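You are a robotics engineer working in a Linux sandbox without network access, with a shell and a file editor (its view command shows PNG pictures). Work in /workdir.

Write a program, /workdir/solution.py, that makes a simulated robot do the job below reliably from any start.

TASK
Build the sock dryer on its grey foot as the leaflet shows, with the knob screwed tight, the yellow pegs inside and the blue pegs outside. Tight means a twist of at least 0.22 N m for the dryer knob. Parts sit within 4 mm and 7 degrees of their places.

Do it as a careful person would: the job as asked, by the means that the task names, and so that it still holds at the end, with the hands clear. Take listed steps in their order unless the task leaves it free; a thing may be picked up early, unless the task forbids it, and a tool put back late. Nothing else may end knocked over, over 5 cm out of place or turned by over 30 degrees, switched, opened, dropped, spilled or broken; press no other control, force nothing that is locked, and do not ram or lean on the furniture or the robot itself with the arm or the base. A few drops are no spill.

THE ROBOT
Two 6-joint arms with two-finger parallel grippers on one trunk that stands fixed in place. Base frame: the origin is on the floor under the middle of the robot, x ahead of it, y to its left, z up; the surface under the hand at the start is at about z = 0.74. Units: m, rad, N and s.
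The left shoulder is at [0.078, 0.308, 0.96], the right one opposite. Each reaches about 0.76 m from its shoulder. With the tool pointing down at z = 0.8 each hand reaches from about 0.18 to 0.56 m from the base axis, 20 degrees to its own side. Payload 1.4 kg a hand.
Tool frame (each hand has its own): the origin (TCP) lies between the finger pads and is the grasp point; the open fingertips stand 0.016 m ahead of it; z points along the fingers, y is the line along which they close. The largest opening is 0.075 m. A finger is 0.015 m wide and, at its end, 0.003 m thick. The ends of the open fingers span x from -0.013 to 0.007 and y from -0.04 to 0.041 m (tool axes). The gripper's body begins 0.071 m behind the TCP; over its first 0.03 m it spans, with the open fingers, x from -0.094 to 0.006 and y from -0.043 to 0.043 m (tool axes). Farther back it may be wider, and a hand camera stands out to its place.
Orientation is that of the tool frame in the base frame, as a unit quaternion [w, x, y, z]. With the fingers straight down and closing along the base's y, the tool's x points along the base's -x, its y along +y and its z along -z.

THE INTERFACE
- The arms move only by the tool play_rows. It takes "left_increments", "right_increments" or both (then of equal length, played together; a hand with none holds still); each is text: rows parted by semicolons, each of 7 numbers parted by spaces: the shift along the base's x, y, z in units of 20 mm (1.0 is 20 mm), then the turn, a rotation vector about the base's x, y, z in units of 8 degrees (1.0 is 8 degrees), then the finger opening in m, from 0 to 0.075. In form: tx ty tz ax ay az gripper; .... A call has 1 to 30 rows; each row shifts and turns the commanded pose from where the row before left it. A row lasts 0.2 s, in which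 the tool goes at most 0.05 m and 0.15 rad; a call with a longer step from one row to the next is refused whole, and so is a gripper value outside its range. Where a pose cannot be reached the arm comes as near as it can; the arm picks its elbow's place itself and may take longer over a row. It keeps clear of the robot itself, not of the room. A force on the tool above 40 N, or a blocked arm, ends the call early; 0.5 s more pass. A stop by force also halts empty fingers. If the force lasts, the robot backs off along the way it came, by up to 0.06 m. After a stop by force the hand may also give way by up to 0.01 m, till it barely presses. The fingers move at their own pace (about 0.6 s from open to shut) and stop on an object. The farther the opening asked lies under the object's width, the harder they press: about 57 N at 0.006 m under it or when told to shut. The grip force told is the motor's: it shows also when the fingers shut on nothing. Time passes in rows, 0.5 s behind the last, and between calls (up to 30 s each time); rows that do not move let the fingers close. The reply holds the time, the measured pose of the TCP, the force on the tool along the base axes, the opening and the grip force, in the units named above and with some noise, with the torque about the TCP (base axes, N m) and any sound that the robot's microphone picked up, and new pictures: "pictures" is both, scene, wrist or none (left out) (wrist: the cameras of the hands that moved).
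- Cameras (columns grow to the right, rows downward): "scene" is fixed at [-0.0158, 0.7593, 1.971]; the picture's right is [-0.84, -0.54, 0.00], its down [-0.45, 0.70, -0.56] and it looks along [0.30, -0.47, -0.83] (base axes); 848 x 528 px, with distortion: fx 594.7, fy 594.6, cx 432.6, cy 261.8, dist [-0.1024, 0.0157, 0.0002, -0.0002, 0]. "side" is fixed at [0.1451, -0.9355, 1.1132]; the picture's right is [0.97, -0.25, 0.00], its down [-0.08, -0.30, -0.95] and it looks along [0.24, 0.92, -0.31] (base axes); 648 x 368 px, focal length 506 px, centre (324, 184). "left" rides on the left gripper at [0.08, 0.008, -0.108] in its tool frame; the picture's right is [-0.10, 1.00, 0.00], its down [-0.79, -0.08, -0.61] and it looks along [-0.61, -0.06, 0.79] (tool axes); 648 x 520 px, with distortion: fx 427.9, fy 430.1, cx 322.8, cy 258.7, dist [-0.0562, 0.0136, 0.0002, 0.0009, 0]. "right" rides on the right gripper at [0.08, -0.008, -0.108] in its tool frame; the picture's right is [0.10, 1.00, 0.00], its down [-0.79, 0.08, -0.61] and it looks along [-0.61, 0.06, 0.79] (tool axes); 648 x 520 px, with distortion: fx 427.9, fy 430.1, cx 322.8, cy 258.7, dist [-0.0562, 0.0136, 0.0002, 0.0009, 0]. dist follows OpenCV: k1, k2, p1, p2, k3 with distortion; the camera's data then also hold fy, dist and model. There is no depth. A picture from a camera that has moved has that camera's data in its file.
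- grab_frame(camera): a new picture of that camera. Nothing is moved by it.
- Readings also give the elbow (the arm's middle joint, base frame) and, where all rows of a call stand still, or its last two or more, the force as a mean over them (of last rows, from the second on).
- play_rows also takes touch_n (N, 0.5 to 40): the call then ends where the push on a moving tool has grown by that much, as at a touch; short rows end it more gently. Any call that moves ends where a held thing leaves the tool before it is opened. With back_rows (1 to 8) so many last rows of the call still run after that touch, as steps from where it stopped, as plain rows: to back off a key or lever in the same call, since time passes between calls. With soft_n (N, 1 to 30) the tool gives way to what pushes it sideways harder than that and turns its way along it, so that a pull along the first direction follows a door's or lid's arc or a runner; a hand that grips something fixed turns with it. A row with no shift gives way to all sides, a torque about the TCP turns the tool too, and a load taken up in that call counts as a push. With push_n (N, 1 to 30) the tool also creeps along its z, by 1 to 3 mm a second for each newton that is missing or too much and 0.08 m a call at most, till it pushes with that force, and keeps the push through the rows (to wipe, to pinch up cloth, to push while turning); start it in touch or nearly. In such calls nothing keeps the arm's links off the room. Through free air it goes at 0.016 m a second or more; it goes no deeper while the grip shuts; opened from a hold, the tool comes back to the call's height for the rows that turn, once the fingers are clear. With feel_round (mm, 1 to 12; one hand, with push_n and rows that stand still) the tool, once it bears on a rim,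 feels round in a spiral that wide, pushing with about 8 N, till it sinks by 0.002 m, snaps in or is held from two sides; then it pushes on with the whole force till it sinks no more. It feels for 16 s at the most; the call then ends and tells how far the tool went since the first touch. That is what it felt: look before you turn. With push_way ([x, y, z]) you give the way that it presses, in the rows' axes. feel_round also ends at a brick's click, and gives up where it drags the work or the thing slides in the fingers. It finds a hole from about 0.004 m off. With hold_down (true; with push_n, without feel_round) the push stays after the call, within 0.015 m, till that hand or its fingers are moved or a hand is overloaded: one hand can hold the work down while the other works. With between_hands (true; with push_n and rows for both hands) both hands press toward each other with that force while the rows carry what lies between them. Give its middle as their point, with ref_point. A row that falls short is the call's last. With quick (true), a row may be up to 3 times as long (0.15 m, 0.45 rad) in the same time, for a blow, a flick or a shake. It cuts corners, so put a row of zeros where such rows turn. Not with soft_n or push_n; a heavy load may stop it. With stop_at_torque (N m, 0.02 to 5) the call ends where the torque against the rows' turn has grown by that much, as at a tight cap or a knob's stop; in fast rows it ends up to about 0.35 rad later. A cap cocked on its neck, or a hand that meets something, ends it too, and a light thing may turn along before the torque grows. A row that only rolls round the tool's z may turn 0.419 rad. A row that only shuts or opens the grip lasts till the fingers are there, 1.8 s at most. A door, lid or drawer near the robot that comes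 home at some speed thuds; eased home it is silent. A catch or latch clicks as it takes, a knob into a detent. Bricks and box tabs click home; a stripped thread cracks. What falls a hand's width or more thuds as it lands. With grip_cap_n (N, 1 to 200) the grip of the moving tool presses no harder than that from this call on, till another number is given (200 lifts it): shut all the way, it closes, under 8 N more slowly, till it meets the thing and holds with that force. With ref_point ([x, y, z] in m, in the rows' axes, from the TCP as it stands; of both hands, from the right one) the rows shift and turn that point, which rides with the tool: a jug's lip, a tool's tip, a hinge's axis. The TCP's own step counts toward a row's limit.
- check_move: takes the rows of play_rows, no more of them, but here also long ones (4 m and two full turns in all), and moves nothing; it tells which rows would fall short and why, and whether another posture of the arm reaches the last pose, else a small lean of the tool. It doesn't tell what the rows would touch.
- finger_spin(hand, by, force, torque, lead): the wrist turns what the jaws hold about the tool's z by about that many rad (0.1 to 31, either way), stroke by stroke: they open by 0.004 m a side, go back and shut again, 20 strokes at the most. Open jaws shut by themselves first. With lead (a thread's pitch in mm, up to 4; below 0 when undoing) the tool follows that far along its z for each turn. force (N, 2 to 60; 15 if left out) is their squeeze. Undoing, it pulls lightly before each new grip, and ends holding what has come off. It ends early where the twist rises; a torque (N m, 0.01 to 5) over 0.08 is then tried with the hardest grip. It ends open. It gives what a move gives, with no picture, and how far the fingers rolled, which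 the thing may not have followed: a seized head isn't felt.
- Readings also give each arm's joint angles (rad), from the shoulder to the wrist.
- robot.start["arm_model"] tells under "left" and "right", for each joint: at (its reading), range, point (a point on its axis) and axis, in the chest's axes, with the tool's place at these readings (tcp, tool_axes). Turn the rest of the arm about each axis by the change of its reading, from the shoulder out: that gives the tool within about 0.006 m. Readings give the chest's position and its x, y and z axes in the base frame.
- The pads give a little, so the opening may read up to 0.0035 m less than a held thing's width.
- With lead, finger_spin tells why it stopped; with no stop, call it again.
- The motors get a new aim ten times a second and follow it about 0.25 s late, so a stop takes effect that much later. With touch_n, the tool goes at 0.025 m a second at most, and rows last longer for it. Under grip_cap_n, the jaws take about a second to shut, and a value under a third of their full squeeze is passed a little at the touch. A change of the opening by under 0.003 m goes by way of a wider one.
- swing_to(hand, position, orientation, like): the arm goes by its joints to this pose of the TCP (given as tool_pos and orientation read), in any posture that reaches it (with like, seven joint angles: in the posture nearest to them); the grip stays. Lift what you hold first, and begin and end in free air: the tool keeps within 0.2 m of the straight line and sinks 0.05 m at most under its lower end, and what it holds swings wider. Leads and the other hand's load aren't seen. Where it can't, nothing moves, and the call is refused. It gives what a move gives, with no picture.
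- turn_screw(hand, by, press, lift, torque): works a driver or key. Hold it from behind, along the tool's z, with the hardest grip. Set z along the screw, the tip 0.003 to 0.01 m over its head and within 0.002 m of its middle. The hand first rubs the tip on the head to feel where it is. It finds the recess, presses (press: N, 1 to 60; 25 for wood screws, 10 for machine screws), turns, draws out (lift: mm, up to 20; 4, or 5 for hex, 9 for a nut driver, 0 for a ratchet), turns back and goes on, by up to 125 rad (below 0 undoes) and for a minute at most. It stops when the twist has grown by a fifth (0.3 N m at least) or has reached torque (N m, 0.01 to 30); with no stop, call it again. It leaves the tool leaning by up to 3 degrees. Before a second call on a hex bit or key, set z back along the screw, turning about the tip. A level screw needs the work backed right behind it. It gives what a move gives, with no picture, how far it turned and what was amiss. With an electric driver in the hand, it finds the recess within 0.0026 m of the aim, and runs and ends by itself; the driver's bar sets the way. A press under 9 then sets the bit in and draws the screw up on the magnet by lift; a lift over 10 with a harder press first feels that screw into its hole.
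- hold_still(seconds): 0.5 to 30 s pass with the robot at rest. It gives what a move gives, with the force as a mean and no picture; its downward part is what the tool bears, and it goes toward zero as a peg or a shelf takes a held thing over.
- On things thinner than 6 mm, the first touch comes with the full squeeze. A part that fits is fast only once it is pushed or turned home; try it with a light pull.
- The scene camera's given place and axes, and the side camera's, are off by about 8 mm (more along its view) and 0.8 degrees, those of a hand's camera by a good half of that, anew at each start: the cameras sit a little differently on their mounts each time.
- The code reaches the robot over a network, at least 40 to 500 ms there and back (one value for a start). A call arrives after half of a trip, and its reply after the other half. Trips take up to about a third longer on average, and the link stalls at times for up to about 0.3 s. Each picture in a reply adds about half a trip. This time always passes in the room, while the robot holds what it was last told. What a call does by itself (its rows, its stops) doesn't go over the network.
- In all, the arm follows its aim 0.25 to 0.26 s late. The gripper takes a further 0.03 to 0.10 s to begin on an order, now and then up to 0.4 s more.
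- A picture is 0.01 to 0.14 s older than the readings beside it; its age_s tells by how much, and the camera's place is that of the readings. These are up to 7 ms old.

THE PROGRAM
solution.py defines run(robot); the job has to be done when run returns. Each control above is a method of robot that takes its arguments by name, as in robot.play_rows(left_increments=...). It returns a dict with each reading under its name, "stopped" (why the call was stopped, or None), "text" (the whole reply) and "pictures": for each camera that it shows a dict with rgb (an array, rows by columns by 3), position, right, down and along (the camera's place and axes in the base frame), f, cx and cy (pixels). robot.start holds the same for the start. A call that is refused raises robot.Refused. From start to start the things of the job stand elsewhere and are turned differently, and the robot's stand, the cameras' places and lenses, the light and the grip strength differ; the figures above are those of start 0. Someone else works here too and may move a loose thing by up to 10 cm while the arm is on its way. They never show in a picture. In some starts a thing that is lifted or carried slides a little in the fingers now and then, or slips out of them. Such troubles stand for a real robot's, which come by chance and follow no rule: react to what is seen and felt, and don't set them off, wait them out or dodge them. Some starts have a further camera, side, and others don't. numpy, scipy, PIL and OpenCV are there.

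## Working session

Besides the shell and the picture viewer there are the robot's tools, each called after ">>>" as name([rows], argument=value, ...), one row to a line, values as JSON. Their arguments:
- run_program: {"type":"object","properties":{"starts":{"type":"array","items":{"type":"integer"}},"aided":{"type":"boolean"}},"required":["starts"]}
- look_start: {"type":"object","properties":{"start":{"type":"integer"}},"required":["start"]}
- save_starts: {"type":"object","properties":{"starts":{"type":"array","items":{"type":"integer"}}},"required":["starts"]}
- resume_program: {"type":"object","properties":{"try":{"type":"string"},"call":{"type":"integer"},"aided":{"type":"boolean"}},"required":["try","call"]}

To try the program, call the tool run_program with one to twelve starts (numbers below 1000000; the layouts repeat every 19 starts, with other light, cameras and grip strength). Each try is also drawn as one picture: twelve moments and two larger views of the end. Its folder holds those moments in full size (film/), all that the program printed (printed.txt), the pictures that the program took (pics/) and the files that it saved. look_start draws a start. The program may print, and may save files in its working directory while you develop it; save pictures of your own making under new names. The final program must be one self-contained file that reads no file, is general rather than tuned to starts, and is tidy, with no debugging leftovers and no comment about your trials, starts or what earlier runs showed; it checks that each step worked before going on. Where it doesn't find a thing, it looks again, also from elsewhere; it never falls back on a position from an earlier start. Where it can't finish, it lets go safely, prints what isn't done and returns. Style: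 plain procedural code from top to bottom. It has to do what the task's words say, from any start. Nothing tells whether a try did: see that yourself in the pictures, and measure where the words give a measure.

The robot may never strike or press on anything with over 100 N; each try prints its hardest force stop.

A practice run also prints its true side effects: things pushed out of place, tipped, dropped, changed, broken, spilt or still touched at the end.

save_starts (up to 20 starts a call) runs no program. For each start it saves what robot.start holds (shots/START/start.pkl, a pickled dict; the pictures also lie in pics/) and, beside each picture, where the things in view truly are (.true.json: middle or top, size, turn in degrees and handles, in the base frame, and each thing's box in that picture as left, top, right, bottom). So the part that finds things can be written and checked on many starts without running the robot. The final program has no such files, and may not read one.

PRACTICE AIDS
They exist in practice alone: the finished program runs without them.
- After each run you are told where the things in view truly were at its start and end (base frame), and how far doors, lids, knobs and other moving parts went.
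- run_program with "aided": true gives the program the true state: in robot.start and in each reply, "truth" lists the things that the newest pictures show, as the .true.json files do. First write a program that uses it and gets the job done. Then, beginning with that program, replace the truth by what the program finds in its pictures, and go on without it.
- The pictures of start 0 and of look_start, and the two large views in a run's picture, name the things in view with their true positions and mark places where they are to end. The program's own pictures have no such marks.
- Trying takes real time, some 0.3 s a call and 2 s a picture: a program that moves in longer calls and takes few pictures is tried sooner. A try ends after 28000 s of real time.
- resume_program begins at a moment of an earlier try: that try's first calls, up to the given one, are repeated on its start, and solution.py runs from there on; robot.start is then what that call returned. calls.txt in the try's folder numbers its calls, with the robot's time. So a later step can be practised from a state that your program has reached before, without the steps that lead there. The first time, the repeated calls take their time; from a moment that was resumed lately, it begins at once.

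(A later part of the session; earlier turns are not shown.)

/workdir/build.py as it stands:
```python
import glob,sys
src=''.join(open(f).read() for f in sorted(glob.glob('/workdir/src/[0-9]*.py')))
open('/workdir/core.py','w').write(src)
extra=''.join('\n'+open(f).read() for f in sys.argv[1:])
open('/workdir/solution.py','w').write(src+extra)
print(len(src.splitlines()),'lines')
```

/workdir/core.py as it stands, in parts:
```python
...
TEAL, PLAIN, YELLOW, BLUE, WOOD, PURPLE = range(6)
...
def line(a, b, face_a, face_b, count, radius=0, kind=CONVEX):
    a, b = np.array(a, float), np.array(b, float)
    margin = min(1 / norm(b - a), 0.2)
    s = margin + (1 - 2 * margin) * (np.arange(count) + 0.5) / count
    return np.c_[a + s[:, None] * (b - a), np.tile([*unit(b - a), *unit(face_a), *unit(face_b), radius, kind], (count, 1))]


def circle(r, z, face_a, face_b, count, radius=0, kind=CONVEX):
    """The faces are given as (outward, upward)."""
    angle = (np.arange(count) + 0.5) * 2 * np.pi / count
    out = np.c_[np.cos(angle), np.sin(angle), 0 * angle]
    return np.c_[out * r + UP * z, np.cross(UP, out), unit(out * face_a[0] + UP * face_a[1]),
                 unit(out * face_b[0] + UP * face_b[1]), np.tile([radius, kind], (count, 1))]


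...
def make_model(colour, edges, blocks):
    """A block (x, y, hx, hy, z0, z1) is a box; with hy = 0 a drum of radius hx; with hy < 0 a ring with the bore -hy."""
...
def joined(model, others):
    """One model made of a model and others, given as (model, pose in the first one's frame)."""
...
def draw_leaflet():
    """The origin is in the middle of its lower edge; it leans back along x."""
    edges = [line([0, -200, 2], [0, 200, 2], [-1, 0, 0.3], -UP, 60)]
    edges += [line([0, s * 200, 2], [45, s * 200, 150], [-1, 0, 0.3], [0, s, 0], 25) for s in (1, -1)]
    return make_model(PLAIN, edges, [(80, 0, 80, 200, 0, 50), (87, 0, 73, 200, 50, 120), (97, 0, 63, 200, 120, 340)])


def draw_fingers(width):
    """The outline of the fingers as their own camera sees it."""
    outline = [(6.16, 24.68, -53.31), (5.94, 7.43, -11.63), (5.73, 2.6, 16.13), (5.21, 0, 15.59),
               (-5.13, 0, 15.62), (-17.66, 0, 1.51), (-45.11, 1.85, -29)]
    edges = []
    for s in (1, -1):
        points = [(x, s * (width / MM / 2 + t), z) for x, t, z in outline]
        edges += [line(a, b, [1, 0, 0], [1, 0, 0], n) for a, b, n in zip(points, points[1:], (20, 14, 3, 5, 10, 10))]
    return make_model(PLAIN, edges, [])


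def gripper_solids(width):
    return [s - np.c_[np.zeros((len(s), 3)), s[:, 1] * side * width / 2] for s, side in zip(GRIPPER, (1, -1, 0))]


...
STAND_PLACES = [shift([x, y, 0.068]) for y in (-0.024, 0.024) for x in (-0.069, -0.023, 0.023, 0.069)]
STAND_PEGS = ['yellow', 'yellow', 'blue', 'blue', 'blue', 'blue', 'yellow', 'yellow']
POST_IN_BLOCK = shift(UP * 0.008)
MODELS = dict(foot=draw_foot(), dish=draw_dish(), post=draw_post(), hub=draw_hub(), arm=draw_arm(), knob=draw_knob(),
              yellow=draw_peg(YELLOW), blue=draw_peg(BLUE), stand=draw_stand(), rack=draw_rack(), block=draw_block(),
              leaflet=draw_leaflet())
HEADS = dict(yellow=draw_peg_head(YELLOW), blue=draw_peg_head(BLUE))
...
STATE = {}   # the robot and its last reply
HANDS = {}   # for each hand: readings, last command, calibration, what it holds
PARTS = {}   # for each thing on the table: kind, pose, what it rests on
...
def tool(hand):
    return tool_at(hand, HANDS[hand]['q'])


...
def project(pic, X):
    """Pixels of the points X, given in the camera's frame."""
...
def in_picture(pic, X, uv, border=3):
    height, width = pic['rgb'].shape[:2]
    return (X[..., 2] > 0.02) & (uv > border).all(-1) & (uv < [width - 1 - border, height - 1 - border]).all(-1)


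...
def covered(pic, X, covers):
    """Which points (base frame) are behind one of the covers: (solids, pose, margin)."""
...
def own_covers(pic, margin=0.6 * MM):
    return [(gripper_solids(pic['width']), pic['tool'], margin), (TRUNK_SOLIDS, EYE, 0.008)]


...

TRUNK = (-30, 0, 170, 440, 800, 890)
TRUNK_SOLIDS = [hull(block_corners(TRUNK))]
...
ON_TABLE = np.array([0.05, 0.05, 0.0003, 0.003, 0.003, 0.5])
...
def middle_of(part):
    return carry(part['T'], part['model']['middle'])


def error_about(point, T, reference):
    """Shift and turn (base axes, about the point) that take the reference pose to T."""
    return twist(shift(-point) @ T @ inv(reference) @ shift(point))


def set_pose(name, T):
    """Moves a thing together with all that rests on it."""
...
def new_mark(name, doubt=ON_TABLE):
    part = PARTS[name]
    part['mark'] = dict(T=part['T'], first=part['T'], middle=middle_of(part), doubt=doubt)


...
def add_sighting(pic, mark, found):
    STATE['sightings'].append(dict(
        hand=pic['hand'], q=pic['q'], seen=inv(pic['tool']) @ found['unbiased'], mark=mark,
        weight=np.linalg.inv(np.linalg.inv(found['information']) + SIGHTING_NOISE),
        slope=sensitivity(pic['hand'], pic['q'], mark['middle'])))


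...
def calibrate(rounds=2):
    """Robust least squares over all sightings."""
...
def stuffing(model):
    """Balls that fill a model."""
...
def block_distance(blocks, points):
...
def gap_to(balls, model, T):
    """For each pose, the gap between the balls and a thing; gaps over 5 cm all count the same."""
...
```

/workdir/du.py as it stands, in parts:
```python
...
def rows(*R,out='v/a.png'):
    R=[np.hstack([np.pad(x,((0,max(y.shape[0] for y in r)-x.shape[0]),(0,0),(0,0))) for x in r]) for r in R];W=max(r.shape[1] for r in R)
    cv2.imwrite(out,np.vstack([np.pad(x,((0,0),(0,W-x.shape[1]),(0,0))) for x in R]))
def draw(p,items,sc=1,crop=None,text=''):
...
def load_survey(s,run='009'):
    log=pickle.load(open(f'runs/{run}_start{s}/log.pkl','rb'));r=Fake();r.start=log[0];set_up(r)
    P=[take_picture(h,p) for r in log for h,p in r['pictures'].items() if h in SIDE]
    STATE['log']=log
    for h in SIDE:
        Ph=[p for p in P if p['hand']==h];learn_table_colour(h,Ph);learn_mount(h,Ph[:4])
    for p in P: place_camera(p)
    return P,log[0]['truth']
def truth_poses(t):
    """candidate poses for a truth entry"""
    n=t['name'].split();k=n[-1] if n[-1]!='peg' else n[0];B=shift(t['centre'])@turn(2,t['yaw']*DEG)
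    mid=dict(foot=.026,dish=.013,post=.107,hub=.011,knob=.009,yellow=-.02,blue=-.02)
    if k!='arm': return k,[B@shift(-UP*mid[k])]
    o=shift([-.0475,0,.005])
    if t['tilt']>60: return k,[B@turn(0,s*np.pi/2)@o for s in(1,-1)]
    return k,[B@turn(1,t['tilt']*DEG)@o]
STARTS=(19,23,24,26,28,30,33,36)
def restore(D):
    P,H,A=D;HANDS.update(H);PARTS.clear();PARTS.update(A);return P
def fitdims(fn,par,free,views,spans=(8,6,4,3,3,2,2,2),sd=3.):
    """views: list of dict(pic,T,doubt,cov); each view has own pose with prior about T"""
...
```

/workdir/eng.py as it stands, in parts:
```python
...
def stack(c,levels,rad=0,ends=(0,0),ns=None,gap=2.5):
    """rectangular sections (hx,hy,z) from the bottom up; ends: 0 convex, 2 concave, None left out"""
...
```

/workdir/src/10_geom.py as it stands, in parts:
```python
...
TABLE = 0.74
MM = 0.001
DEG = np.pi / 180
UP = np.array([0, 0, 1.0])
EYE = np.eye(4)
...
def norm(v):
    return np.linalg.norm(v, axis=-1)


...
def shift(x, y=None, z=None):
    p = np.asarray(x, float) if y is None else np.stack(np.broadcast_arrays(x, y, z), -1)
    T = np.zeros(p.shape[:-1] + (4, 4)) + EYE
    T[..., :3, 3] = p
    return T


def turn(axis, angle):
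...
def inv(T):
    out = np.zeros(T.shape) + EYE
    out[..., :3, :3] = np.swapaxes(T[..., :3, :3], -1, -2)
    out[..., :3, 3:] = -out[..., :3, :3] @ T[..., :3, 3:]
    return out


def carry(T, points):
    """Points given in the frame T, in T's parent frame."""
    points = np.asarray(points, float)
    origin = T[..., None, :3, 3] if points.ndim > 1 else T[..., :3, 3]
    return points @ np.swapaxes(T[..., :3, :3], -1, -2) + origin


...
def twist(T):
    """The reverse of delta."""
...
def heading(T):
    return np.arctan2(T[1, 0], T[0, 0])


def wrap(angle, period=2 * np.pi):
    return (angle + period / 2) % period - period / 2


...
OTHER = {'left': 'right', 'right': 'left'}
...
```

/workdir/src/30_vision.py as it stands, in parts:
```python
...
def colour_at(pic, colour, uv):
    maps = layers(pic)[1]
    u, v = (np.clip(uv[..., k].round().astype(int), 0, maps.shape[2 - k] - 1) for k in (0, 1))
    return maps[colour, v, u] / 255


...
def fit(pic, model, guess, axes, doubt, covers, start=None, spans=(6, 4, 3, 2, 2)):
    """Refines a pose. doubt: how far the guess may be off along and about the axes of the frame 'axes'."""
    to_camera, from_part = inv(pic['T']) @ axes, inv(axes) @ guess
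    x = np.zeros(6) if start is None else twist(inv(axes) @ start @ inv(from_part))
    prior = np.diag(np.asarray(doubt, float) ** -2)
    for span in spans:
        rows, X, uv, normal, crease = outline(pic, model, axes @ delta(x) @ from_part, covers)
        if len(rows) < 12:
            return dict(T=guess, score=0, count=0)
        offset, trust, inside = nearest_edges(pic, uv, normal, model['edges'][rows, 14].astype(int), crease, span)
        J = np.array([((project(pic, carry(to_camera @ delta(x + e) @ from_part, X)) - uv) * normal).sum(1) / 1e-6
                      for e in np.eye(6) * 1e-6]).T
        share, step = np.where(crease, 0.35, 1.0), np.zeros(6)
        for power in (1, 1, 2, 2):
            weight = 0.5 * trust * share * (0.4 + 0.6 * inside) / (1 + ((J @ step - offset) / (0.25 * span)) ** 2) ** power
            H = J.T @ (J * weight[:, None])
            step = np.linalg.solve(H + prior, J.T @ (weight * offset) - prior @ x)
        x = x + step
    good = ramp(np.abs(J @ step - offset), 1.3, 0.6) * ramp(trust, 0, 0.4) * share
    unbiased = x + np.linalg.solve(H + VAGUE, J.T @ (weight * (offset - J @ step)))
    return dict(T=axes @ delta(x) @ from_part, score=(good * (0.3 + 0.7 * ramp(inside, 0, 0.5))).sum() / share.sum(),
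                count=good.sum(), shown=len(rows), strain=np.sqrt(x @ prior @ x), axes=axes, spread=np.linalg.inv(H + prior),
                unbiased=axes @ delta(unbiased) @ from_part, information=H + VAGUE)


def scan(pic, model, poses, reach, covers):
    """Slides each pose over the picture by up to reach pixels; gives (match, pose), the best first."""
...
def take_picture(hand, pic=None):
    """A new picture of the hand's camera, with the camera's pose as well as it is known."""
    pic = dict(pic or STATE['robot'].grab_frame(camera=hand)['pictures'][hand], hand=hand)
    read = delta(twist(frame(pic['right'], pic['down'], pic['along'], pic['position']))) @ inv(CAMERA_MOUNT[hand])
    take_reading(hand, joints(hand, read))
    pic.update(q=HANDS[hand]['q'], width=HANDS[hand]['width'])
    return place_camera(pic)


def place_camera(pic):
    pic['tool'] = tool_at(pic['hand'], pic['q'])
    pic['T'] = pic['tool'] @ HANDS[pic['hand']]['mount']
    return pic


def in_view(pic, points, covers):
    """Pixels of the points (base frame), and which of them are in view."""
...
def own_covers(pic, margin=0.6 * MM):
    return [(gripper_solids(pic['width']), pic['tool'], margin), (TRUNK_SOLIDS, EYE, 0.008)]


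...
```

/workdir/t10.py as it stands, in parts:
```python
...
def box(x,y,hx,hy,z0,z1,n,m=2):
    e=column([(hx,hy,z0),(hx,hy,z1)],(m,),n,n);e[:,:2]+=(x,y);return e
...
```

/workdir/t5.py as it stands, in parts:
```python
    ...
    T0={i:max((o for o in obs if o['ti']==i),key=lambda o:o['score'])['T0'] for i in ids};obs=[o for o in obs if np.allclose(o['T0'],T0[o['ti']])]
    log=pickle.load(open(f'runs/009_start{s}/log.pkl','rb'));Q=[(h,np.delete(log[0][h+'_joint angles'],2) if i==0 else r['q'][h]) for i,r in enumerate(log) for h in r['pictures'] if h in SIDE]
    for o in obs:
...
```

```bash
cd /workdir; cat > src/50_find.py <<'E'


# ---------------------------------------------------------------- finding things

CELL = 0.005
GRID = np.stack(np.meshgrid(np.arange(0.08, 0.84, CELL), np.arange(-0.64, 0.66, CELL), indexing='ij'), -1)
ROUGH = [0.04, 0.04, 0.025, 0.07, 0.07, 0.15]
FINE = [0.006, 0.006, 0.002, 0.012, 0.012, 0.12]


def lying(kind, pose, height):
    """A resting pose with the model's middle over the origin at this height (mm)."""
    return shift(UP * height * MM) @ pose @ shift(-MODELS[kind]['middle'])


def turns(count, period=2 * np.pi):
    return turn(2, np.arange(count) * period / count)


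def either_way(poses):
    return [turn(2, yaw * DEG) @ T for T in poses for yaw in (-3, 3, 177, 183)]


SQUARE = list(turns(8, np.pi / 2))
AS_LAID_OUT = dict(
    foot=SQUARE, dish=[EYE], hub=SQUARE, knob=[EYE], block=SQUARE, stand=either_way([EYE]), rack=[EYE], leaflet=[EYE],
    arm=either_way([lying('arm', turn(0, np.pi / 2), 9), lying('arm', turn(0, -np.pi / 2), 9),
                    lying('arm', turn(1, 11 * DEG), 6.4), lying('arm', EYE, 19.5)]))
# What gives a kind away from above: colours, their height, and patches (x, y, hx, hy) of them; hy = 0 is a disc.
CUES = dict(foot=([PLAIN], 0.018, [(0, 0, 66, 0)]), dish=([TEAL], 0.01, [(0, 0, 114, 0)]), hub=([TEAL], 0.014, [(0, 0, 28, 0)]),
            knob=([TEAL], 0.009, [(0, 0, 20, 0)]), block=([WOOD], 0.025, [(0, 0, 42, 0)]), arm=([PLAIN], 0.016, [(0, 0, 54, 9)]),
            stand=([YELLOW, BLUE], 0.075, [(*T[:2, 3] / MM, 11, 8) for T in STAND_PLACES]),
            rack=([WOOD], 0.014, [(0, s * 30, 90, 7) for s in (1, -1)]), leaflet=([PLAIN], 0.002, [(12, 0, 12, 200)]))


def add_part(name, kind, T, on=None):
    state = 'fixed' if kind in ('stand', 'rack', 'block', 'leaflet') else 'loose'
    PARTS[name] = dict(kind=kind, model=MODELS[kind], T=T, on=on, state=state, mark=None)


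def riders(name):
    return [other for other, part in PARTS.items() if part['on'] == name and part['state'] == 'loose']


def appearance(name):
    """The drawing to fit for a thing, and the things in it: the stand has its pegs' heads, the block its post."""
    part = PARTS[name]
    others = riders(name) if part['kind'] in ('stand', 'block') else []
    return joined(part['model'], [(HEADS.get(PARTS[o]['kind'], PARTS[o]['model']), inv(part['T']) @ PARTS[o]['T'])
                                  for o in others]), [name, *others]


def as_laid_out(kind):
    if kind == 'stand':
        return joined(MODELS[kind], [(HEADS[colour], T) for colour, T in zip(STAND_PEGS, STAND_PLACES)])
    return joined(MODELS[kind], [(MODELS['post'], POST_IN_BLOCK)] if kind == 'block' else [])


def covers_for(pic, middle, size, leave_out=(), margin=0.8 * MM):
    """All that may hide a thing of this size from the camera."""
    eye = pic['T'][:3, 3]
    way = middle - eye
    covers = own_covers(pic) + [(gripper_solids(pic['other_width']), pic['other_tool'], 0.003)]
    for name, part in PARTS.items():
        to = middle_of(part) - eye
        along = np.clip(to @ way / (way @ way), 0, 1)
        if name not in leave_out and part['state'] != 'lost' and norm(to - along * way) < part['model']['size'] + size + 0.005:
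            covers.append((part['model']['solids'], part['T'], margin))
    return covers


def from_above(pictures, colours, height):
    """How much of the colours the pictures show at each cell of the grid, and how often the cell was seen."""
    points = np.c_[GRID.reshape(-1, 2), np.full(GRID[..., 0].size, height)]
    total, count = np.zeros(len(points)), np.zeros(len(points))
    for pic in pictures:
        covers = own_covers(pic, 3 * MM) + [(p['model']['solids'], p['T'], 0.003) for p in PARTS.values() if p['state'] != 'lost']
        uv, seen = in_view(pic, points, covers)
        total[seen] += np.max([colour_at(pic, colour, uv[seen]) for colour in colours], 0)
        count += seen
    return (total / np.maximum(count, 1)).reshape(GRID.shape[:2]), count.reshape(GRID.shape[:2])


def proposals(pictures, cue, level=TABLE):
    """Places where the pictures show the cue with other colours round it: (match, pose), the best first."""
    colours, height, patches = cue
    amount, count = from_above(pictures, colours, level + height)
    reach = int(max(np.hypot(abs(x) + hx, abs(y) + hy) for x, y, hx, hy in patches) * MM / CELL) + 8
    cells = np.stack(np.meshgrid(*[np.arange(-reach, reach + 1) * CELL] * 2, [0], indexing='ij'), -1)[:, :, 0]
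    blocks = np.array([(*patch, -999, 999) for patch in patches]) * MM
    yaws = np.arange(-90, 90, 6) * DEG if patches[0][3] else np.zeros(1)
    seen = (count > 0).astype(np.float32)
    matches = []
    for yaw in yaws:
        local = cells @ turn(2, yaw)[:3, :3]
        out = block_distance(blocks, local)
        inside, around = out < 0.001, (out > 0.007) & (out < 0.02 + 0.1 * height)
        if patches[0][3] > 100:
            around &= local[..., 0] < 0.015
        match = 0
        for sign, area in ((1, inside), (-1, around)):
            kernel = (area / area.sum()).astype(np.float32)
            known = cv2.filter2D(seen, -1, kernel, borderType=cv2.BORDER_CONSTANT)
            match = match + sign * cv2.filter2D(amount.astype(np.float32), -1, kernel, borderType=cv2.BORDER_CONSTANT) / (0.25 + 0.75 * known)
        matches.append(match)
    best, which = np.max(matches, 0), np.argmax(matches, 0)
    peaks = np.argwhere((best >= cv2.dilate(best, np.ones((7, 7), np.uint8))) & (best > 0.22))
    return sorted([(best[i, j], shift([*GRID[i, j], level]) @ turn(2, yaws[which[i, j]])) for i, j in peaks], key=lambda p: -p[0])


def range_to(pic, point):
    return norm(point - pic['T'][:3, 3])


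def at_height(pic, T, point, height):
    """Slides a pose along the line of sight till its point (part frame) is at this height."""
    at = carry(T, point)
    way = at - pic['T'][:3, 3]
    return shift(way * (height - at[2]) / min(way[2], -0.05)) @ T


def track(pic, model, guess, doubt, reach, leave_out=()):
    """Fits a drawing that is expected within reach (m) of the guess."""
    middle = carry(guess, model['middle'])
    covers = covers_for(pic, middle, model['size'] + reach, leave_out)
    best = scan(pic, model, [guess], int(min(reach * pic['f'] / range_to(pic, middle), 70)) + 2, covers)
    if not best:
        return dict(T=guess, score=0, count=0, shown=0)
    return fit(pic, model, guess, shift(middle), doubt, covers, best[0][1], (10, 8, 6, 4, 3, 2, 2) if reach > 0.02 else (6, 4, 3, 2, 2))


def best_views(pictures, model, T, leave_out=()):
    """The pictures that show a good share of the thing, the best first."""
    middle, points = carry(T, model['middle']), carry(T, model['edges'][::3, :3])
    shares = [in_view(pic, points, covers_for(pic, middle, model['size'], leave_out))[1].mean() for pic in pictures]
    order = np.argsort([range_to(pic, middle) - 0.6 * share for pic, share in zip(pictures, shares)])
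    return [pictures[k] for k in order if shares[k] > 0.35]


def identify(pictures, model, place, rests, rough=False, leave_out=()):
    """Tries the resting poses at a place. Gives how well the pictures bear out the best, its pose and its fits."""
    views = best_views(pictures, model, place @ rests[0], leave_out)[:9 if rough else 4]
    doubt = ROUGH if rough else FINE
    best = (0, None, [])
    for pic in views[:2]:
        middle = carry(place @ rests[0], model['middle'])
        covers = covers_for(pic, middle, model['size'] + 0.02, leave_out)
        reach = int(min((0.04 if rough else 0.018) * pic['f'] / range_to(pic, middle), 60))
        tried = [(*hit, rest) for rest in rests for hit in scan(pic, model, [place @ rest], reach, covers)]
        for _, T, rest in sorted(tried, key=lambda t: -t[0])[:3]:
            T = at_height(pic, T, model['middle'], carry(place @ rest, model['middle'])[2])
            first = fit(pic, model, T, shift(carry(T, model['middle'])), doubt, covers, None, (10, 8, 6, 4, 3, 2))
            if first['score'] < 0.35:
                continue
            base = first['T'] @ inv(rest)
            T = shift([*base[:2, 3], place[2, 3]]) @ turn(2, heading(base)) @ rest
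            fits = [(view, track(view, model, T, doubt, 0.05 if rough else 0.006, leave_out)) for view in views]
            support = sum(f['score'] * f['shown'] for _, f in fits) / (30 + sum(f['shown'] for _, f in fits))
            best = max(best, (support, T, fits), key=lambda b: b[0])
        if best[0] > 0.7:
            break
    return best


def note(name, T, fits, doubt=ON_TABLE):
    """Takes a thing's new place and lets its sightings count in the calibration."""
    set_pose(name, T)
    new_mark(name, doubt)
    for pic, found in fits:
        if found['score'] > 0.55 and found['count'] > 30:
            add_sighting(pic, PARTS[name]['mark'], found)


def discover(pictures, kind, wanted=1, rough=False):
    """Adds things of a kind, lying as parts are laid out, till so many are known."""
    model = as_laid_out(kind)
    while (known := sum(part['kind'] == kind for part in PARTS.values())) < wanted:
        groups = [[pic] for pic in pictures] if rough else [pictures]
        places = sorted([p for group in groups for p in proposals(group, CUES[kind])[:4]], key=lambda p: -p[0])
        best = (0.42, None, [])
        for _, place in places[:4]:
            best = max(best, identify(pictures, model, place, AS_LAID_OUT[kind], rough), key=lambda b: b[0])
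            if best[0] > 0.65:
                break
        if best[1] is None:
            return
        name = kind + str(known) if wanted > 1 else kind
        add_part(name, kind, best[1])
        PARTS[name]['support'] = best[0]
        note(name, best[1], [] if kind in ('leaflet', 'rack') else best[2])
        if kind == 'block':
            add_part('post', 'post', best[1] @ POST_IN_BLOCK, on=name)
        if kind == 'stand':
            for k, (colour, T) in enumerate(zip(STAND_PEGS, STAND_PLACES)):
                add_part(colour + str(k), colour, best[1] @ T, on=name)
        calibrate(8 if rough else 2)
        for pic in pictures:
            place_camera(pic)


WANTED = dict(foot=1, dish=1, stand=1, block=1, leaflet=1, hub=1, knob=1, rack=1, arm=4)


def discover_all(pictures):
    """The large things come first: they calibrate the arms for the small ones."""
    for kind, wanted in WANTED.items():
        discover(pictures, kind, wanted, rough=kind in ('foot', 'dish', 'stand'))
    return [kind for kind, wanted in WANTED.items() if sum(part['kind'] == kind for part in PARTS.values()) < wanted]
E
python - <<'E'
s=open('/workdir/src/30_vision.py').read()
s=s.replace("pic.update(q=HANDS[hand]['q'], width=HANDS[hand]['width'])","pic.update(q=HANDS[hand]['q'], width=HANDS[hand]['width'], other_tool=tool(OTHER[hand]), other_width=HANDS[OTHER[hand]]['width'])")
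s=s.replace("return dict(T=guess, score=0, count=0)","return dict(T=guess, score=0, count=0, shown=0)")
open('/workdir/src/30_vision.py','w').write(s)
s=open('/workdir/du.py').read()
s=s.replace("    STATE['log']=log\n","    for p in P: p['other_tool']=shift([0,0,3])\n")
s+='''
def compare(truth):
    out=[]
    for t in truth:
        if 'peg' in t['name']: continue
        k,Ts=truth_poses(t);C=[(norm(error_about(middle_of(p),p['T'],T)[:3]),n,T) for n,p in PARTS.items() if p['kind']==k for T in Ts]
        if not C: out.append(k+':MISSING');continue
        C=[(d+.02*norm(twist(inv(T)@PARTS[n]['T'])[3:])*(k=='arm'),d,n,T) for d,n,T in C];_,d,n,T=min(C,key=lambda c:c[0]);r=twist(inv(T)@PARTS[n]['T'])[3:]
        a=norm(r) if k=='arm' else 0 if k=='dish' else abs(wrap(heading(PARTS[n]['T'])-heading(T),np.pi/2))
        out.append('%s:%.0f/%.0f%s'%(n,d*1000,a/DEG,'!!' if d>.013 or a>5*DEG else ''))
    return ' '.join(out)
'''
open('/workdir/du.py','w').write(s)
E
python build.py; cat > t14.py <<'E'
from du import *
import sys
D={}
for s in [int(a) for a in sys.argv[1:]] or STARTS:
    P,truth=load_survey(s);P=[p for i,p in enumerate(P) if i not in(8,9,12,13)];t0=time.time();miss=discover_all(P)
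    print(s,'%.0fs'%(time.time()-t0),miss,compare(truth),{n:int(p['support']*100) for n,p in PARTS.items() if 'support' in p})
    for p in P: p.pop('layers',0)
    D[s]=(P,{k:dict(v) for k,v in HANDS.items()},{k:dict(v) for k,v in PARTS.items()})
pickle.dump(D,open('t14.pkl','wb'))
E
python t14.py
```

```text
1252 lines
19 28s [] foot:2/1 dish:3/0 post:1/0 hub:3/0 arm0:3/0 arm1:0/1 arm3:2/1 arm2:1/0 {'foot': 76, 'dish': 92, 'stand': 84, 'block': 78, 'leaflet': 70, 'hub': 93, 'knob': 85, 'rack': 84, 'arm0': 87, 'arm1': 80, 'arm2': 81, 'arm3': 91}
23 30s [] foot:4/0 dish:3/0 post:5/0 hub:5/1 arm2:7/0 arm1:92/9!! arm0:6/0 arm1:5/0 {'foot': 73, 'dish': 84, 'stand': 77, 'block': 84, 'leaflet': 86, 'hub': 87, 'knob': 74, 'rack': 83, 'arm0': 83, 'arm1': 69, 'arm2': 71, 'arm3': 45}
24 34s [] foot:2/0 dish:2/0 post:1/0 hub:1/0 arm0:252/1!! arm0:3/0 arm3:45/0!! arm3:4/0 {'foot': 86, 'dish': 79, 'stand': 82, 'block': 78, 'leaflet': 77, 'hub': 90, 'knob': 80, 'rack': 67, 'arm0': 70, 'arm1': 51, 'arm2': 50, 'arm3': 89}
26 25s ['arm'] foot:3/1 dish:2/0 post:1/0 hub:3/1 arm2:301/131!! arm2:100/163!! arm2:4/1 arm0:25/18!! {'foot': 82, 'dish': 86, 'stand': 82, 'block': 81, 'leaflet': 76, 'hub': 84, 'knob': 81, 'rack': 79, 'arm0': 70, 'arm1': 65, 'arm2': 73}
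28 30s ['arm'] foot:5/0 dish:7/0 post:4/0 hub:5/0 arm0:3/0 arm0:415/110!! arm0:288/174!! arm0:143/109!! {'foot': 80, 'dish': 85, 'stand': 79, 'block': 74, 'leaflet': 81, 'hub': 93, 'knob': 73, 'rack': 77, 'arm0': 74, 'arm1': 43, 'arm2': 45}
30 30s [] foot:7/26!! dish:6/0 post:7/0 hub:6/0 arm2:147/141!! arm0:2/1 arm2:3/1 arm1:4/0 {'foot': 67, 'dish': 80, 'stand': 81, 'block': 74, 'leaflet': 84, 'hub': 87, 'knob': 73, 'rack': 88, 'arm0': 85, 'arm1': 74, 'arm2': 65, 'arm3': 57}
33 29s [] foot:6/3 dish:6/0 post:7/1 hub:7/0 arm1:192/127!! arm1:3/0 arm2:6/0 arm0:4/1 {'foot': 77, 'dish': 84, 'stand': 80, 'block': 78, 'leaflet': 85, 'hub': 92, 'knob': 83, 'rack': 70, 'arm0': 79, 'arm1': 84, 'arm2': 73, 'arm3': 62}
36 27s [] foot:4/2 dish:7/0 post:8/1 hub:9/1 arm2:5/1 arm1:197/119!! arm0:6/1 arm1:3/1 {'foot': 74, 'dish': 92, 'stand': 80, 'block': 76, 'leaflet': 81, 'hub': 92, 'knob': 86, 'rack': 83, 'arm0': 81, 'arm1': 88, 'arm2': 80, 'arm3': 52}
```

```bash
cd /workdir; cat > t15.py <<'E'
from du import *
D=pickle.load(open('t14.pkl','rb'));out=[]
for s in STARTS[1:]:
    P=restore(D[s]);truth=pickle.load(open(f'runs/009_start{s}/log.pkl','rb'))[0]['truth'];arms={n:PARTS.pop(n) for n in list(PARTS) if n[:3]=='arm'}
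    a,c=from_above(P,[PLAIN],.756);im=np.dstack([a*255+(c==0)*90,a*255,a*255]).astype(np.uint8);im=cv2.resize(im[::-1,::-1],None,fx=1.75,fy=1.75)
    px=lambda p:(int((.6575-p[1])/CELL*1.75),int((.8375-p[0])/CELL*1.75))
    for t in truth:
        if 'arm' in t['name']: cv2.circle(im,px(t['centre']),20,(0,255,0),1)
    for n,p in arms.items(): cv2.line(im,px(p['T'][:3,3]),px(carry(p['T'],[.1,0,0])),(0,0,255),1)
    cv2.putText(im,str(s),(4,14),0,.5,(0,255,255),1);out.append(im)
rows(out[:3],out[3:6],out[6:])
E
python t15.py
```

```text
(no output)
```

View /workdir/v/a.png

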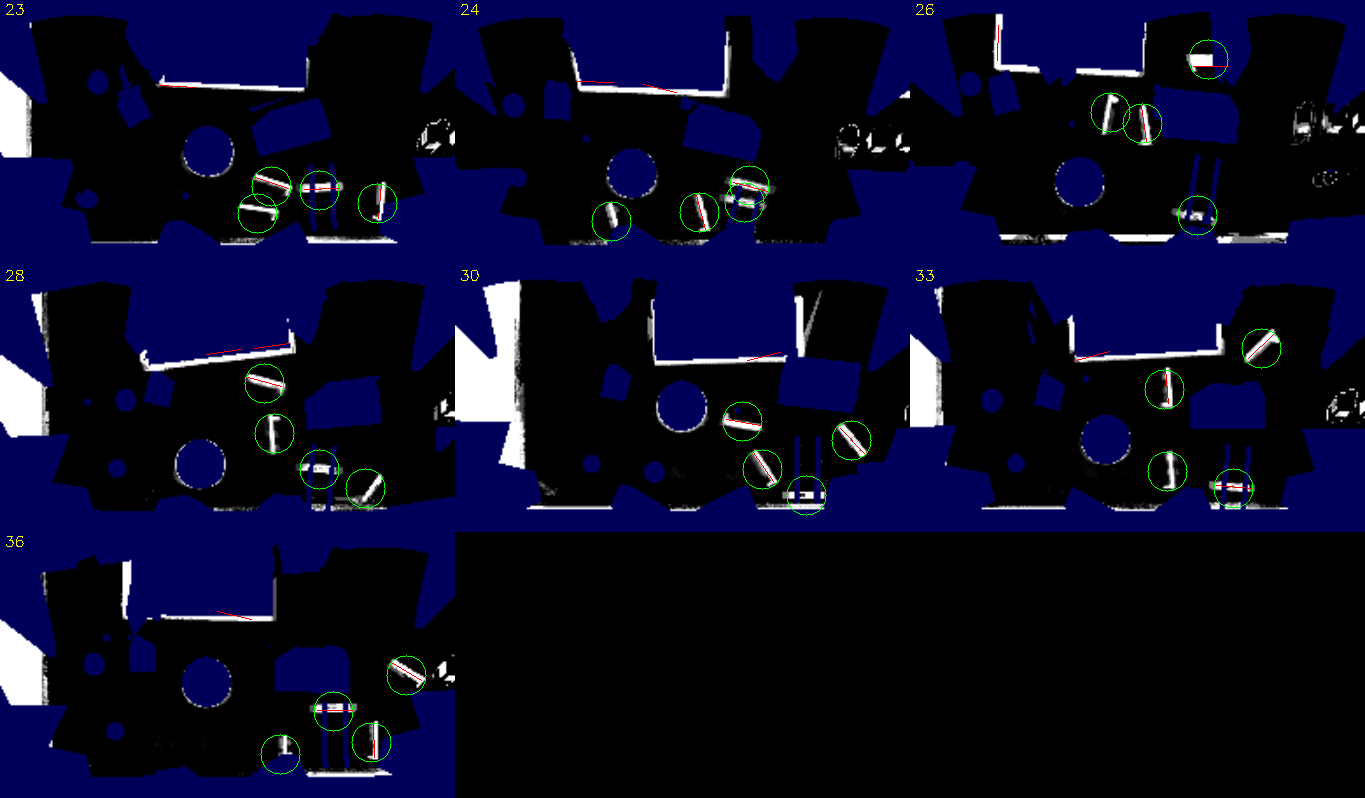

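```bash
cd /workdir; cat > t16.py <<'E'
exec(open('t10.py').read().split('out=[]')[0].replace('t8.pkl','t14.pkl'))
def leaflet(w=215,s=45,x0=0):
    e=[line([0,-w,2],[0,w,2],[-1,0,.3],-UP,60)]+[line([0,k*w,2],[s,k*w,150],[-1,0,.3],[0,k,0],25) for k in(1,-1)]
    return make_model(PLAIN,e,[(80,0,70,190,0,50)])
V=[]
for s in STARTS:
    P=restore(D[s]);T=PARTS['leaflet']['T']@shift([-.012,0,0])
    for p in best_views(P,MODELS['leaflet'],T,['leaflet'])[:4]:
        cov=covers_for(p,T[:3,3],.3,['leaflet']);c=scan(p,leaflet(),[T],20,cov)
        if c: V.append(dict(pic=p,T=at_height(p,c[0][1],[0,0,0],TABLE),cov=cov,doubt=[.01,.01,.001,.005,.005,.1]))
par=fitdims(leaflet,dict(w=215,s=45),['w','s'],V,spans=(14,12,10,8,6,6,4,3,3,2,2),sd=10)
A=[draw(v['pic'],[(leaflet(**par),v['fit'],v['cov'])],.6) for v in V[::8]]
pl=make_model(PLAIN,[box(*TRUNK,40)],[TRUNK]);B=[]
for s,i in ((36,3),(24,2),(24,3),(28,11)):
    P=restore(D[s]);B.append(draw(P[i],[(pl,EYE,[])],.6))
rows(A,B)
E
python t16.py
```

```text
{'w': 213.31, 's': 82.01} sd [0.46 1.72] res 0.05 27
```

View /workdir/v/a.png

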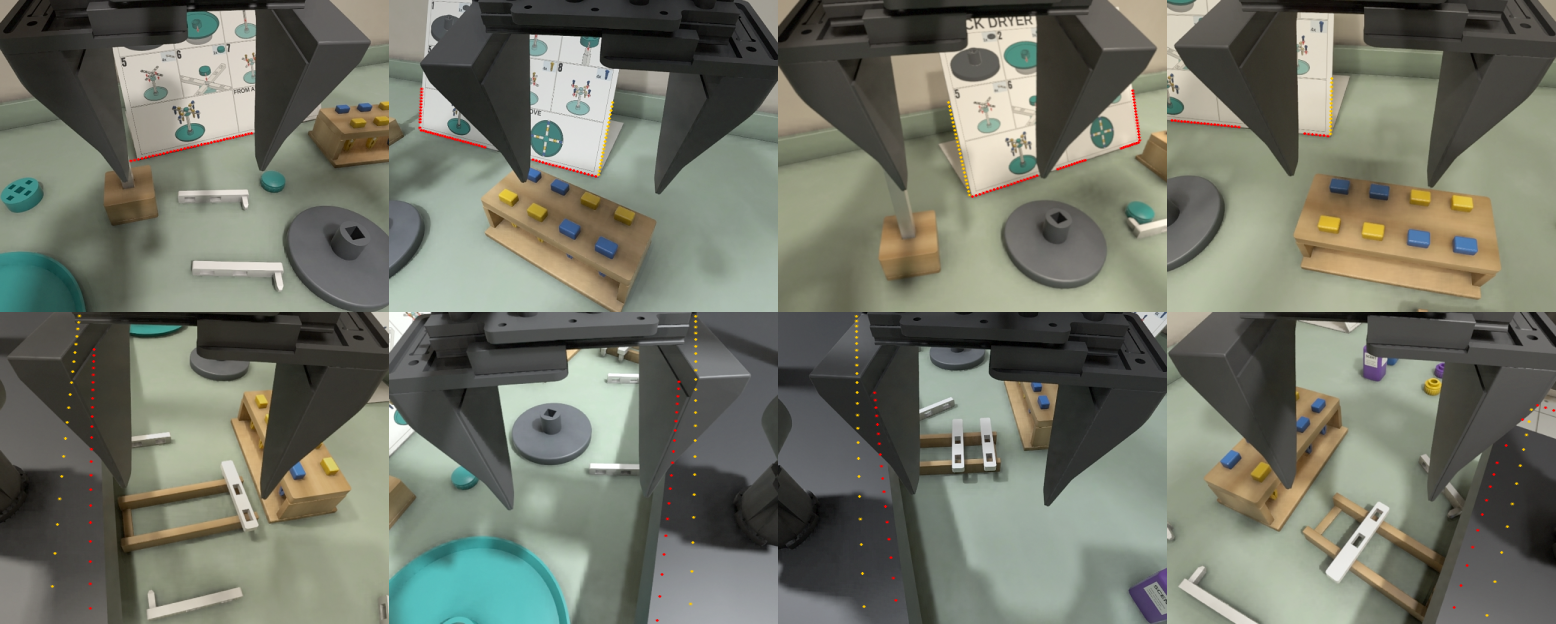

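```bash
cd /workdir; cat > t17.py <<'E'
exec(open('t10.py').read().split('out=[]')[0].replace('t8.pkl','t14.pkl'))
# brute force: which line (x,z) parallel to y has strongest edges in all views
X,Z=np.meshgrid(np.arange(.10,.2,.001),np.arange(.72,.93,.002),indexing='ij');S=np.zeros(X.shape);N=np.zeros(X.shape)
for s in STARTS:
    for p in restore(D[s]):
        g=cv2.GaussianBlur(np.log(p['rgb'].mean(2).astype(np.float32)+8),(0,0),1.2);m=np.minimum(np.hypot(cv2.Sobel(g,-1,1,0),cv2.Sobel(g,-1,0,1)),.6)
        for y in np.arange(-.3,.31,.03):
            Q=np.c_[X.ravel(),0*X.ravel()+y,Z.ravel()];Xc=carry(inv(p['T']),Q);uv=project(p,Xc);ok=in_picture(p,Xc,uv)
            if ok.sum()<50: continue
            ok[ok]=~covered(p,Q[ok],own_covers(p,.003)[:1]);u,v=uv[ok].astype(int).T;S.ravel()[ok]+=m[v,u];N.ravel()[ok]+=1
R=S/(N+20)
for i,j in sorted(np.argwhere(R>=cv2.dilate(R,np.ones((7,7)))).tolist(),key=lambda k:-R[k[0],k[1]])[:5]: print(X[i,j],Z[i,j],R[i,j],N[i,j])
rows([cv2.resize((R/R.max()*255).astype(np.uint8).T[::-1,:,None].repeat(3,2),None,fx=2,fy=4),cv2.imread('start0/pics/000_side.png')])
E
python t17.py
```

```text
0.16700000000000007 0.732 0.33081618702271953 212.0
0.16900000000000007 0.74 0.32531252557484996 209.0
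0.17100000000000007 0.758 0.3228293308488059 196.0
0.17000000000000007 0.748 0.3208498074486852 205.0
0.17500000000000007 0.776 0.30894620038604287 191.0
```

View /workdir/v/a.png

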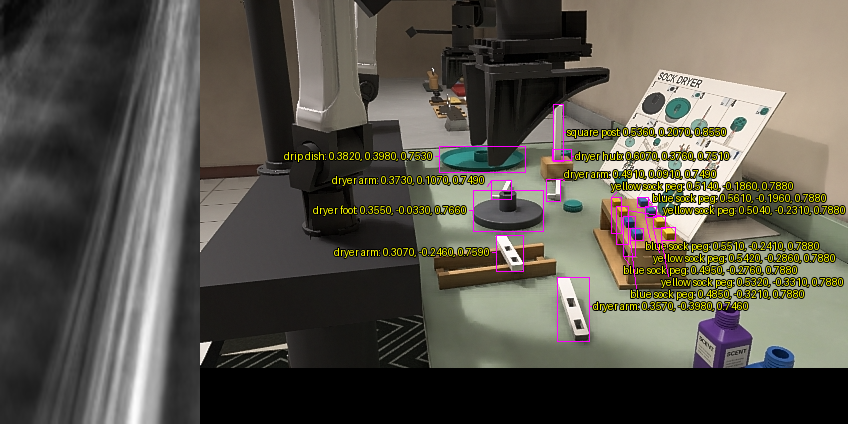

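```bash
cd /workdir; python - <<'E'
def sub(f,*pairs):
    s=open(f).read()
    for a,b in zip(pairs[::2],pairs[1::2]):
        assert a in s,a
        s=s.replace(a,b)
    open(f,'w').write(s)
open('ed.py','w').write('''def sub(f,*pairs):
    f='/workdir/src/'+f if f[0].isdigit() else f
    s=open(f).read()
    for a,b in zip(pairs[::2],pairs[1::2]):
        assert a in s,a
        s=s.replace(a,b)
    open(f,'w').write(s)
def between(f,a,b,new):
    f='/workdir/src/'+f if f[0].isdigit() else f
    s=open(f).read();i=s.index(a);j=s.index(b,i+1) if b else len(s)
    open(f,'w').write(s[:i]+new+s[j:])
''')
from ed import *
sub('30_vision.py','TRUNK = (-30, 0, 170, 440, 800, 890)','TRUNK = (-30, 0, 192, 437, 840, 863)','(TRUNK_SOLIDS, EYE, 0.008)','(TRUNK_SOLIDS, EYE, 0.005)')
between('15_models.py',"    edges = [line([0, -200, 2]",'def draw_fingers','''    edges = [line([0, -213, 2], [0, 213, 2], [-1, 0, 0.55], -UP, 60)]
    edges += [line([0, s * 213, 2], [82, s * 213, 150], [-1, 0, 0.55], [0, s, 0], 25) for s in (1, -1)]
    steps = ((-3, 0, 40), (18, 40, 90), (45, 90, 160), (83, 160, 280))
    return make_model(PLAIN, edges, [((x + 175) / 2, 0, (175 - x) / 2, 216, z0, z1) for x, z0, z1 in steps])


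''')
sub('50_find.py','np.arange(0.08, 0.84, CELL)','np.arange(0.15, 0.84, CELL)','[(12, 0, 12, 200)]','[(12, 0, 12, 213)]',
'''        covers = own_covers(pic, 3 * MM) + [(p['model']['solids'], p['T'], 0.003) for p in PARTS.values() if p['state'] != 'lost']
''','''        covers = own_covers(pic, 3 * MM) + [(p['model']['solids'], p['T'], 0.008 if name == 'leaflet' else 0.003)
                                            for name, p in PARTS.items() if p['state'] != 'lost' and name != 'rack' and p['on'] != 'stand']
''')
between('50_find.py','def discover(','WANTED =','''def names_of(kind):
    return [name for name, part in PARTS.items() if part['kind'] == kind]


def taken(model, T, ignore=()):
    """Whether a known thing fills the place of this one."""
    balls = stuffing(model)
    others = [name for name in PARTS if name not in ignore]
    return any(gap_to((carry(T, balls[:, :3]), balls[:, 3]), PARTS[o]['model'], PARTS[o]['T']) < -0.007
               for o in others if PARTS[o]['state'] not in ('held', 'lost'))


def discover(pictures, kind, wanted, sure, rough):
    """Adds things of a kind, lying as parts are laid out, till so many are known."""
    model = as_laid_out(kind)
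    groups = [[pic] for pic in pictures] if rough else [pictures]
    places = sorted([p for group in groups for p in proposals(group, CUES[kind])[:10]], key=lambda p: -p[0])
    doubtful = []
    for _, place in places[:4 + 2 * wanted]:
        if len(names_of(kind)) < wanted and all(norm((middle_of(PARTS[o]) - place[:3, 3])[:2]) > 0.02 for o in names_of(kind)):
            found = identify(pictures, model, place, AS_LAID_OUT[kind], rough)
            if found[0] > 0.63:
                enter(pictures, kind, wanted, found, rough)
            elif found[0] > sure:
                doubtful.append(found)
    for found in sorted(doubtful, key=lambda f: -f[0]):
        enter(pictures, kind, wanted, found, rough)


def enter(pictures, kind, wanted, found, rough):
    support, T, fits = found
    known = len(names_of(kind))
    if known == wanted or kind in ('arm', 'hub', 'knob') and taken(MODELS[kind], T):
        return
    name = kind + str(known) if wanted > 1 else kind
    add_part(name, kind, T)
    PARTS[name]['support'] = support
    note(name, T, [] if kind == 'leaflet' else fits)
    if kind == 'block':
        add_part('post', 'post', T @ POST_IN_BLOCK, on=name)
    if kind == 'stand':
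        for k, (colour, place) in enumerate(zip(STAND_PEGS, STAND_PLACES)):
            add_part(colour + str(k), colour, T @ place, on=name)
    calibrate(8 if rough else 2)
    for pic in pictures:
        place_camera(pic)


''')
between('50_find.py','def discover_all',None,'''def missing():
    return [kind for kind, wanted in WANTED.items() if len(names_of(kind)) < wanted]


def discover_all(pictures, sure=0.55):
    """The large things come first: they calibrate the arms for the small ones."""
    for kind in missing():
        discover(pictures, kind, WANTED[kind], sure, rough=kind in ('foot', 'dish', 'stand'))
''')
sub('t14.py','miss=discover_all(P)','discover_all(P);miss=missing()')
E
python build.py; python -m cProfile -o p.prof t14.py; python -c "
import pstats;pstats.Stats('p.prof').sort_stats('cumtime').print_stats(22)" | grep core.py | cut -c1-120
```

```text
1278 lines
19 19s ['leaflet'] foot:2/1 dish:3/0 post:1/0 hub:3/0 arm0:3/0 arm1:0/1 arm2:2/1 arm3:1/0 {'foot': 76, 'dish': 92, 'stand': 84, 'block': 78, 'hub': 93, 'knob': 85, 'rack': 84, 'arm0': 87, 'arm1': 80, 'arm2': 90, 'arm3': 81}
23 21s ['leaflet'] foot:4/0 dish:3/0 post:5/1 hub:5/1 arm2:7/0 arm3:6/0 arm0:6/0 arm1:6/0 {'foot': 73, 'dish': 88, 'stand': 77, 'block': 84, 'hub': 87, 'knob': 74, 'rack': 83, 'arm0': 83, 'arm1': 69, 'arm2': 71, 'arm3': 75}
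24 17s ['leaflet'] foot:2/1 dish:2/0 post:1/0 hub:1/0 arm3:252/1!! arm3:3/0 arm2:3/0 arm0:3/0 {'foot': 86, 'dish': 79, 'stand': 82, 'block': 78, 'hub': 90, 'knob': 80, 'rack': 67, 'arm0': 89, 'arm1': 63, 'arm2': 86, 'arm3': 72}
26 16s ['leaflet'] foot:3/1 dish:2/0 post:1/1 hub:3/1 arm1:6/1 arm3:4/1 arm2:5/1 arm0:25/18!! {'foot': 82, 'dish': 86, 'stand': 82, 'block': 81, 'hub': 84, 'knob': 81, 'rack': 79, 'arm0': 71, 'arm1': 78, 'arm2': 72, 'arm3': 78}
28 15s ['leaflet'] foot:5/0 dish:7/0 post:4/0 hub:5/0 arm0:3/0 arm3:4/0 arm1:4/1 arm2:4/1 {'foot': 80, 'dish': 92, 'stand': 79, 'block': 74, 'hub': 93, 'knob': 73, 'rack': 81, 'arm0': 73, 'arm1': 85, 'arm2': 70, 'arm3': 69}
30 17s ['leaflet'] foot:7/26!! dish:6/0 post:8/0 hub:6/0 arm3:3/0 arm0:2/1 arm2:3/1 arm1:4/0 {'foot': 67, 'dish': 84, 'stand': 82, 'block': 74, 'hub': 87, 'knob': 73, 'rack': 88, 'arm0': 85, 'arm1': 74, 'arm2': 65, 'arm3': 73}
33 16s ['leaflet'] foot:6/3 dish:6/0 post:7/1 hub:7/0 arm3:4/1 arm1:3/0 arm2:6/0 arm0:5/1 {'foot': 77, 'dish': 86, 'stand': 80, 'block': 78, 'hub': 92, 'knob': 82, 'rack': 77, 'arm0': 79, 'arm1': 84, 'arm2': 73, 'arm3': 66}
36 22s ['leaflet', 'arm'] foot:4/2 dish:7/0 post:8/1 hub:9/1 arm2:5/1 arm1:197/119!! arm0:6/1 arm1:3/1 {'foot': 74, 'dish': 93, 'stand': 80, 'block': 76, 'hub': 92, 'knob': 86, 'rack': 78, 'arm0': 81, 'arm1': 88, 'arm2': 80}
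        8    0.003    0.000  143.072   17.884 /workdir/core.py:1275(discover_all)
       72    0.016    0.000  143.069    1.987 /workdir/core.py:1232(discover)
      336    1.639    0.005   76.294    0.227 /workdir/core.py:1130(proposals)
      154    0.056    0.000   62.546    0.406 /workdir/core.py:1186(identify)
     2334    2.564    0.001   59.159    0.025 /workdir/core.py:691(scan)
      996    0.036    0.000   37.603    0.038 /workdir/core.py:1168(track)
       16    0.011    0.001   35.563    2.223 /workdir/core.py:766(learn_mount)
     1371    2.059    0.002   34.812    0.025 /workdir/core.py:666(fit)
    13904    1.425    0.000   27.427    0.002 /workdir/core.py:606(covered)
    69076   11.230    0.000   26.906    0.000 /workdir/core.py:593(hidden)
    11064    2.584    0.000   22.531    0.002 /workdir/core.py:615(outline)
     2840    0.322    0.000   21.798    0.008 /workdir/core.py:740(in_view)
      336    0.350    0.001   21.164    0.063 /workdir/core.py:1117(from_above)
     7702    3.425    0.000    9.520    0.001 /workdir/core.py:647(nearest_edges)
   313058    0.497    0.000    7.589    0.000 /workdir/core.py:28(norm)
```

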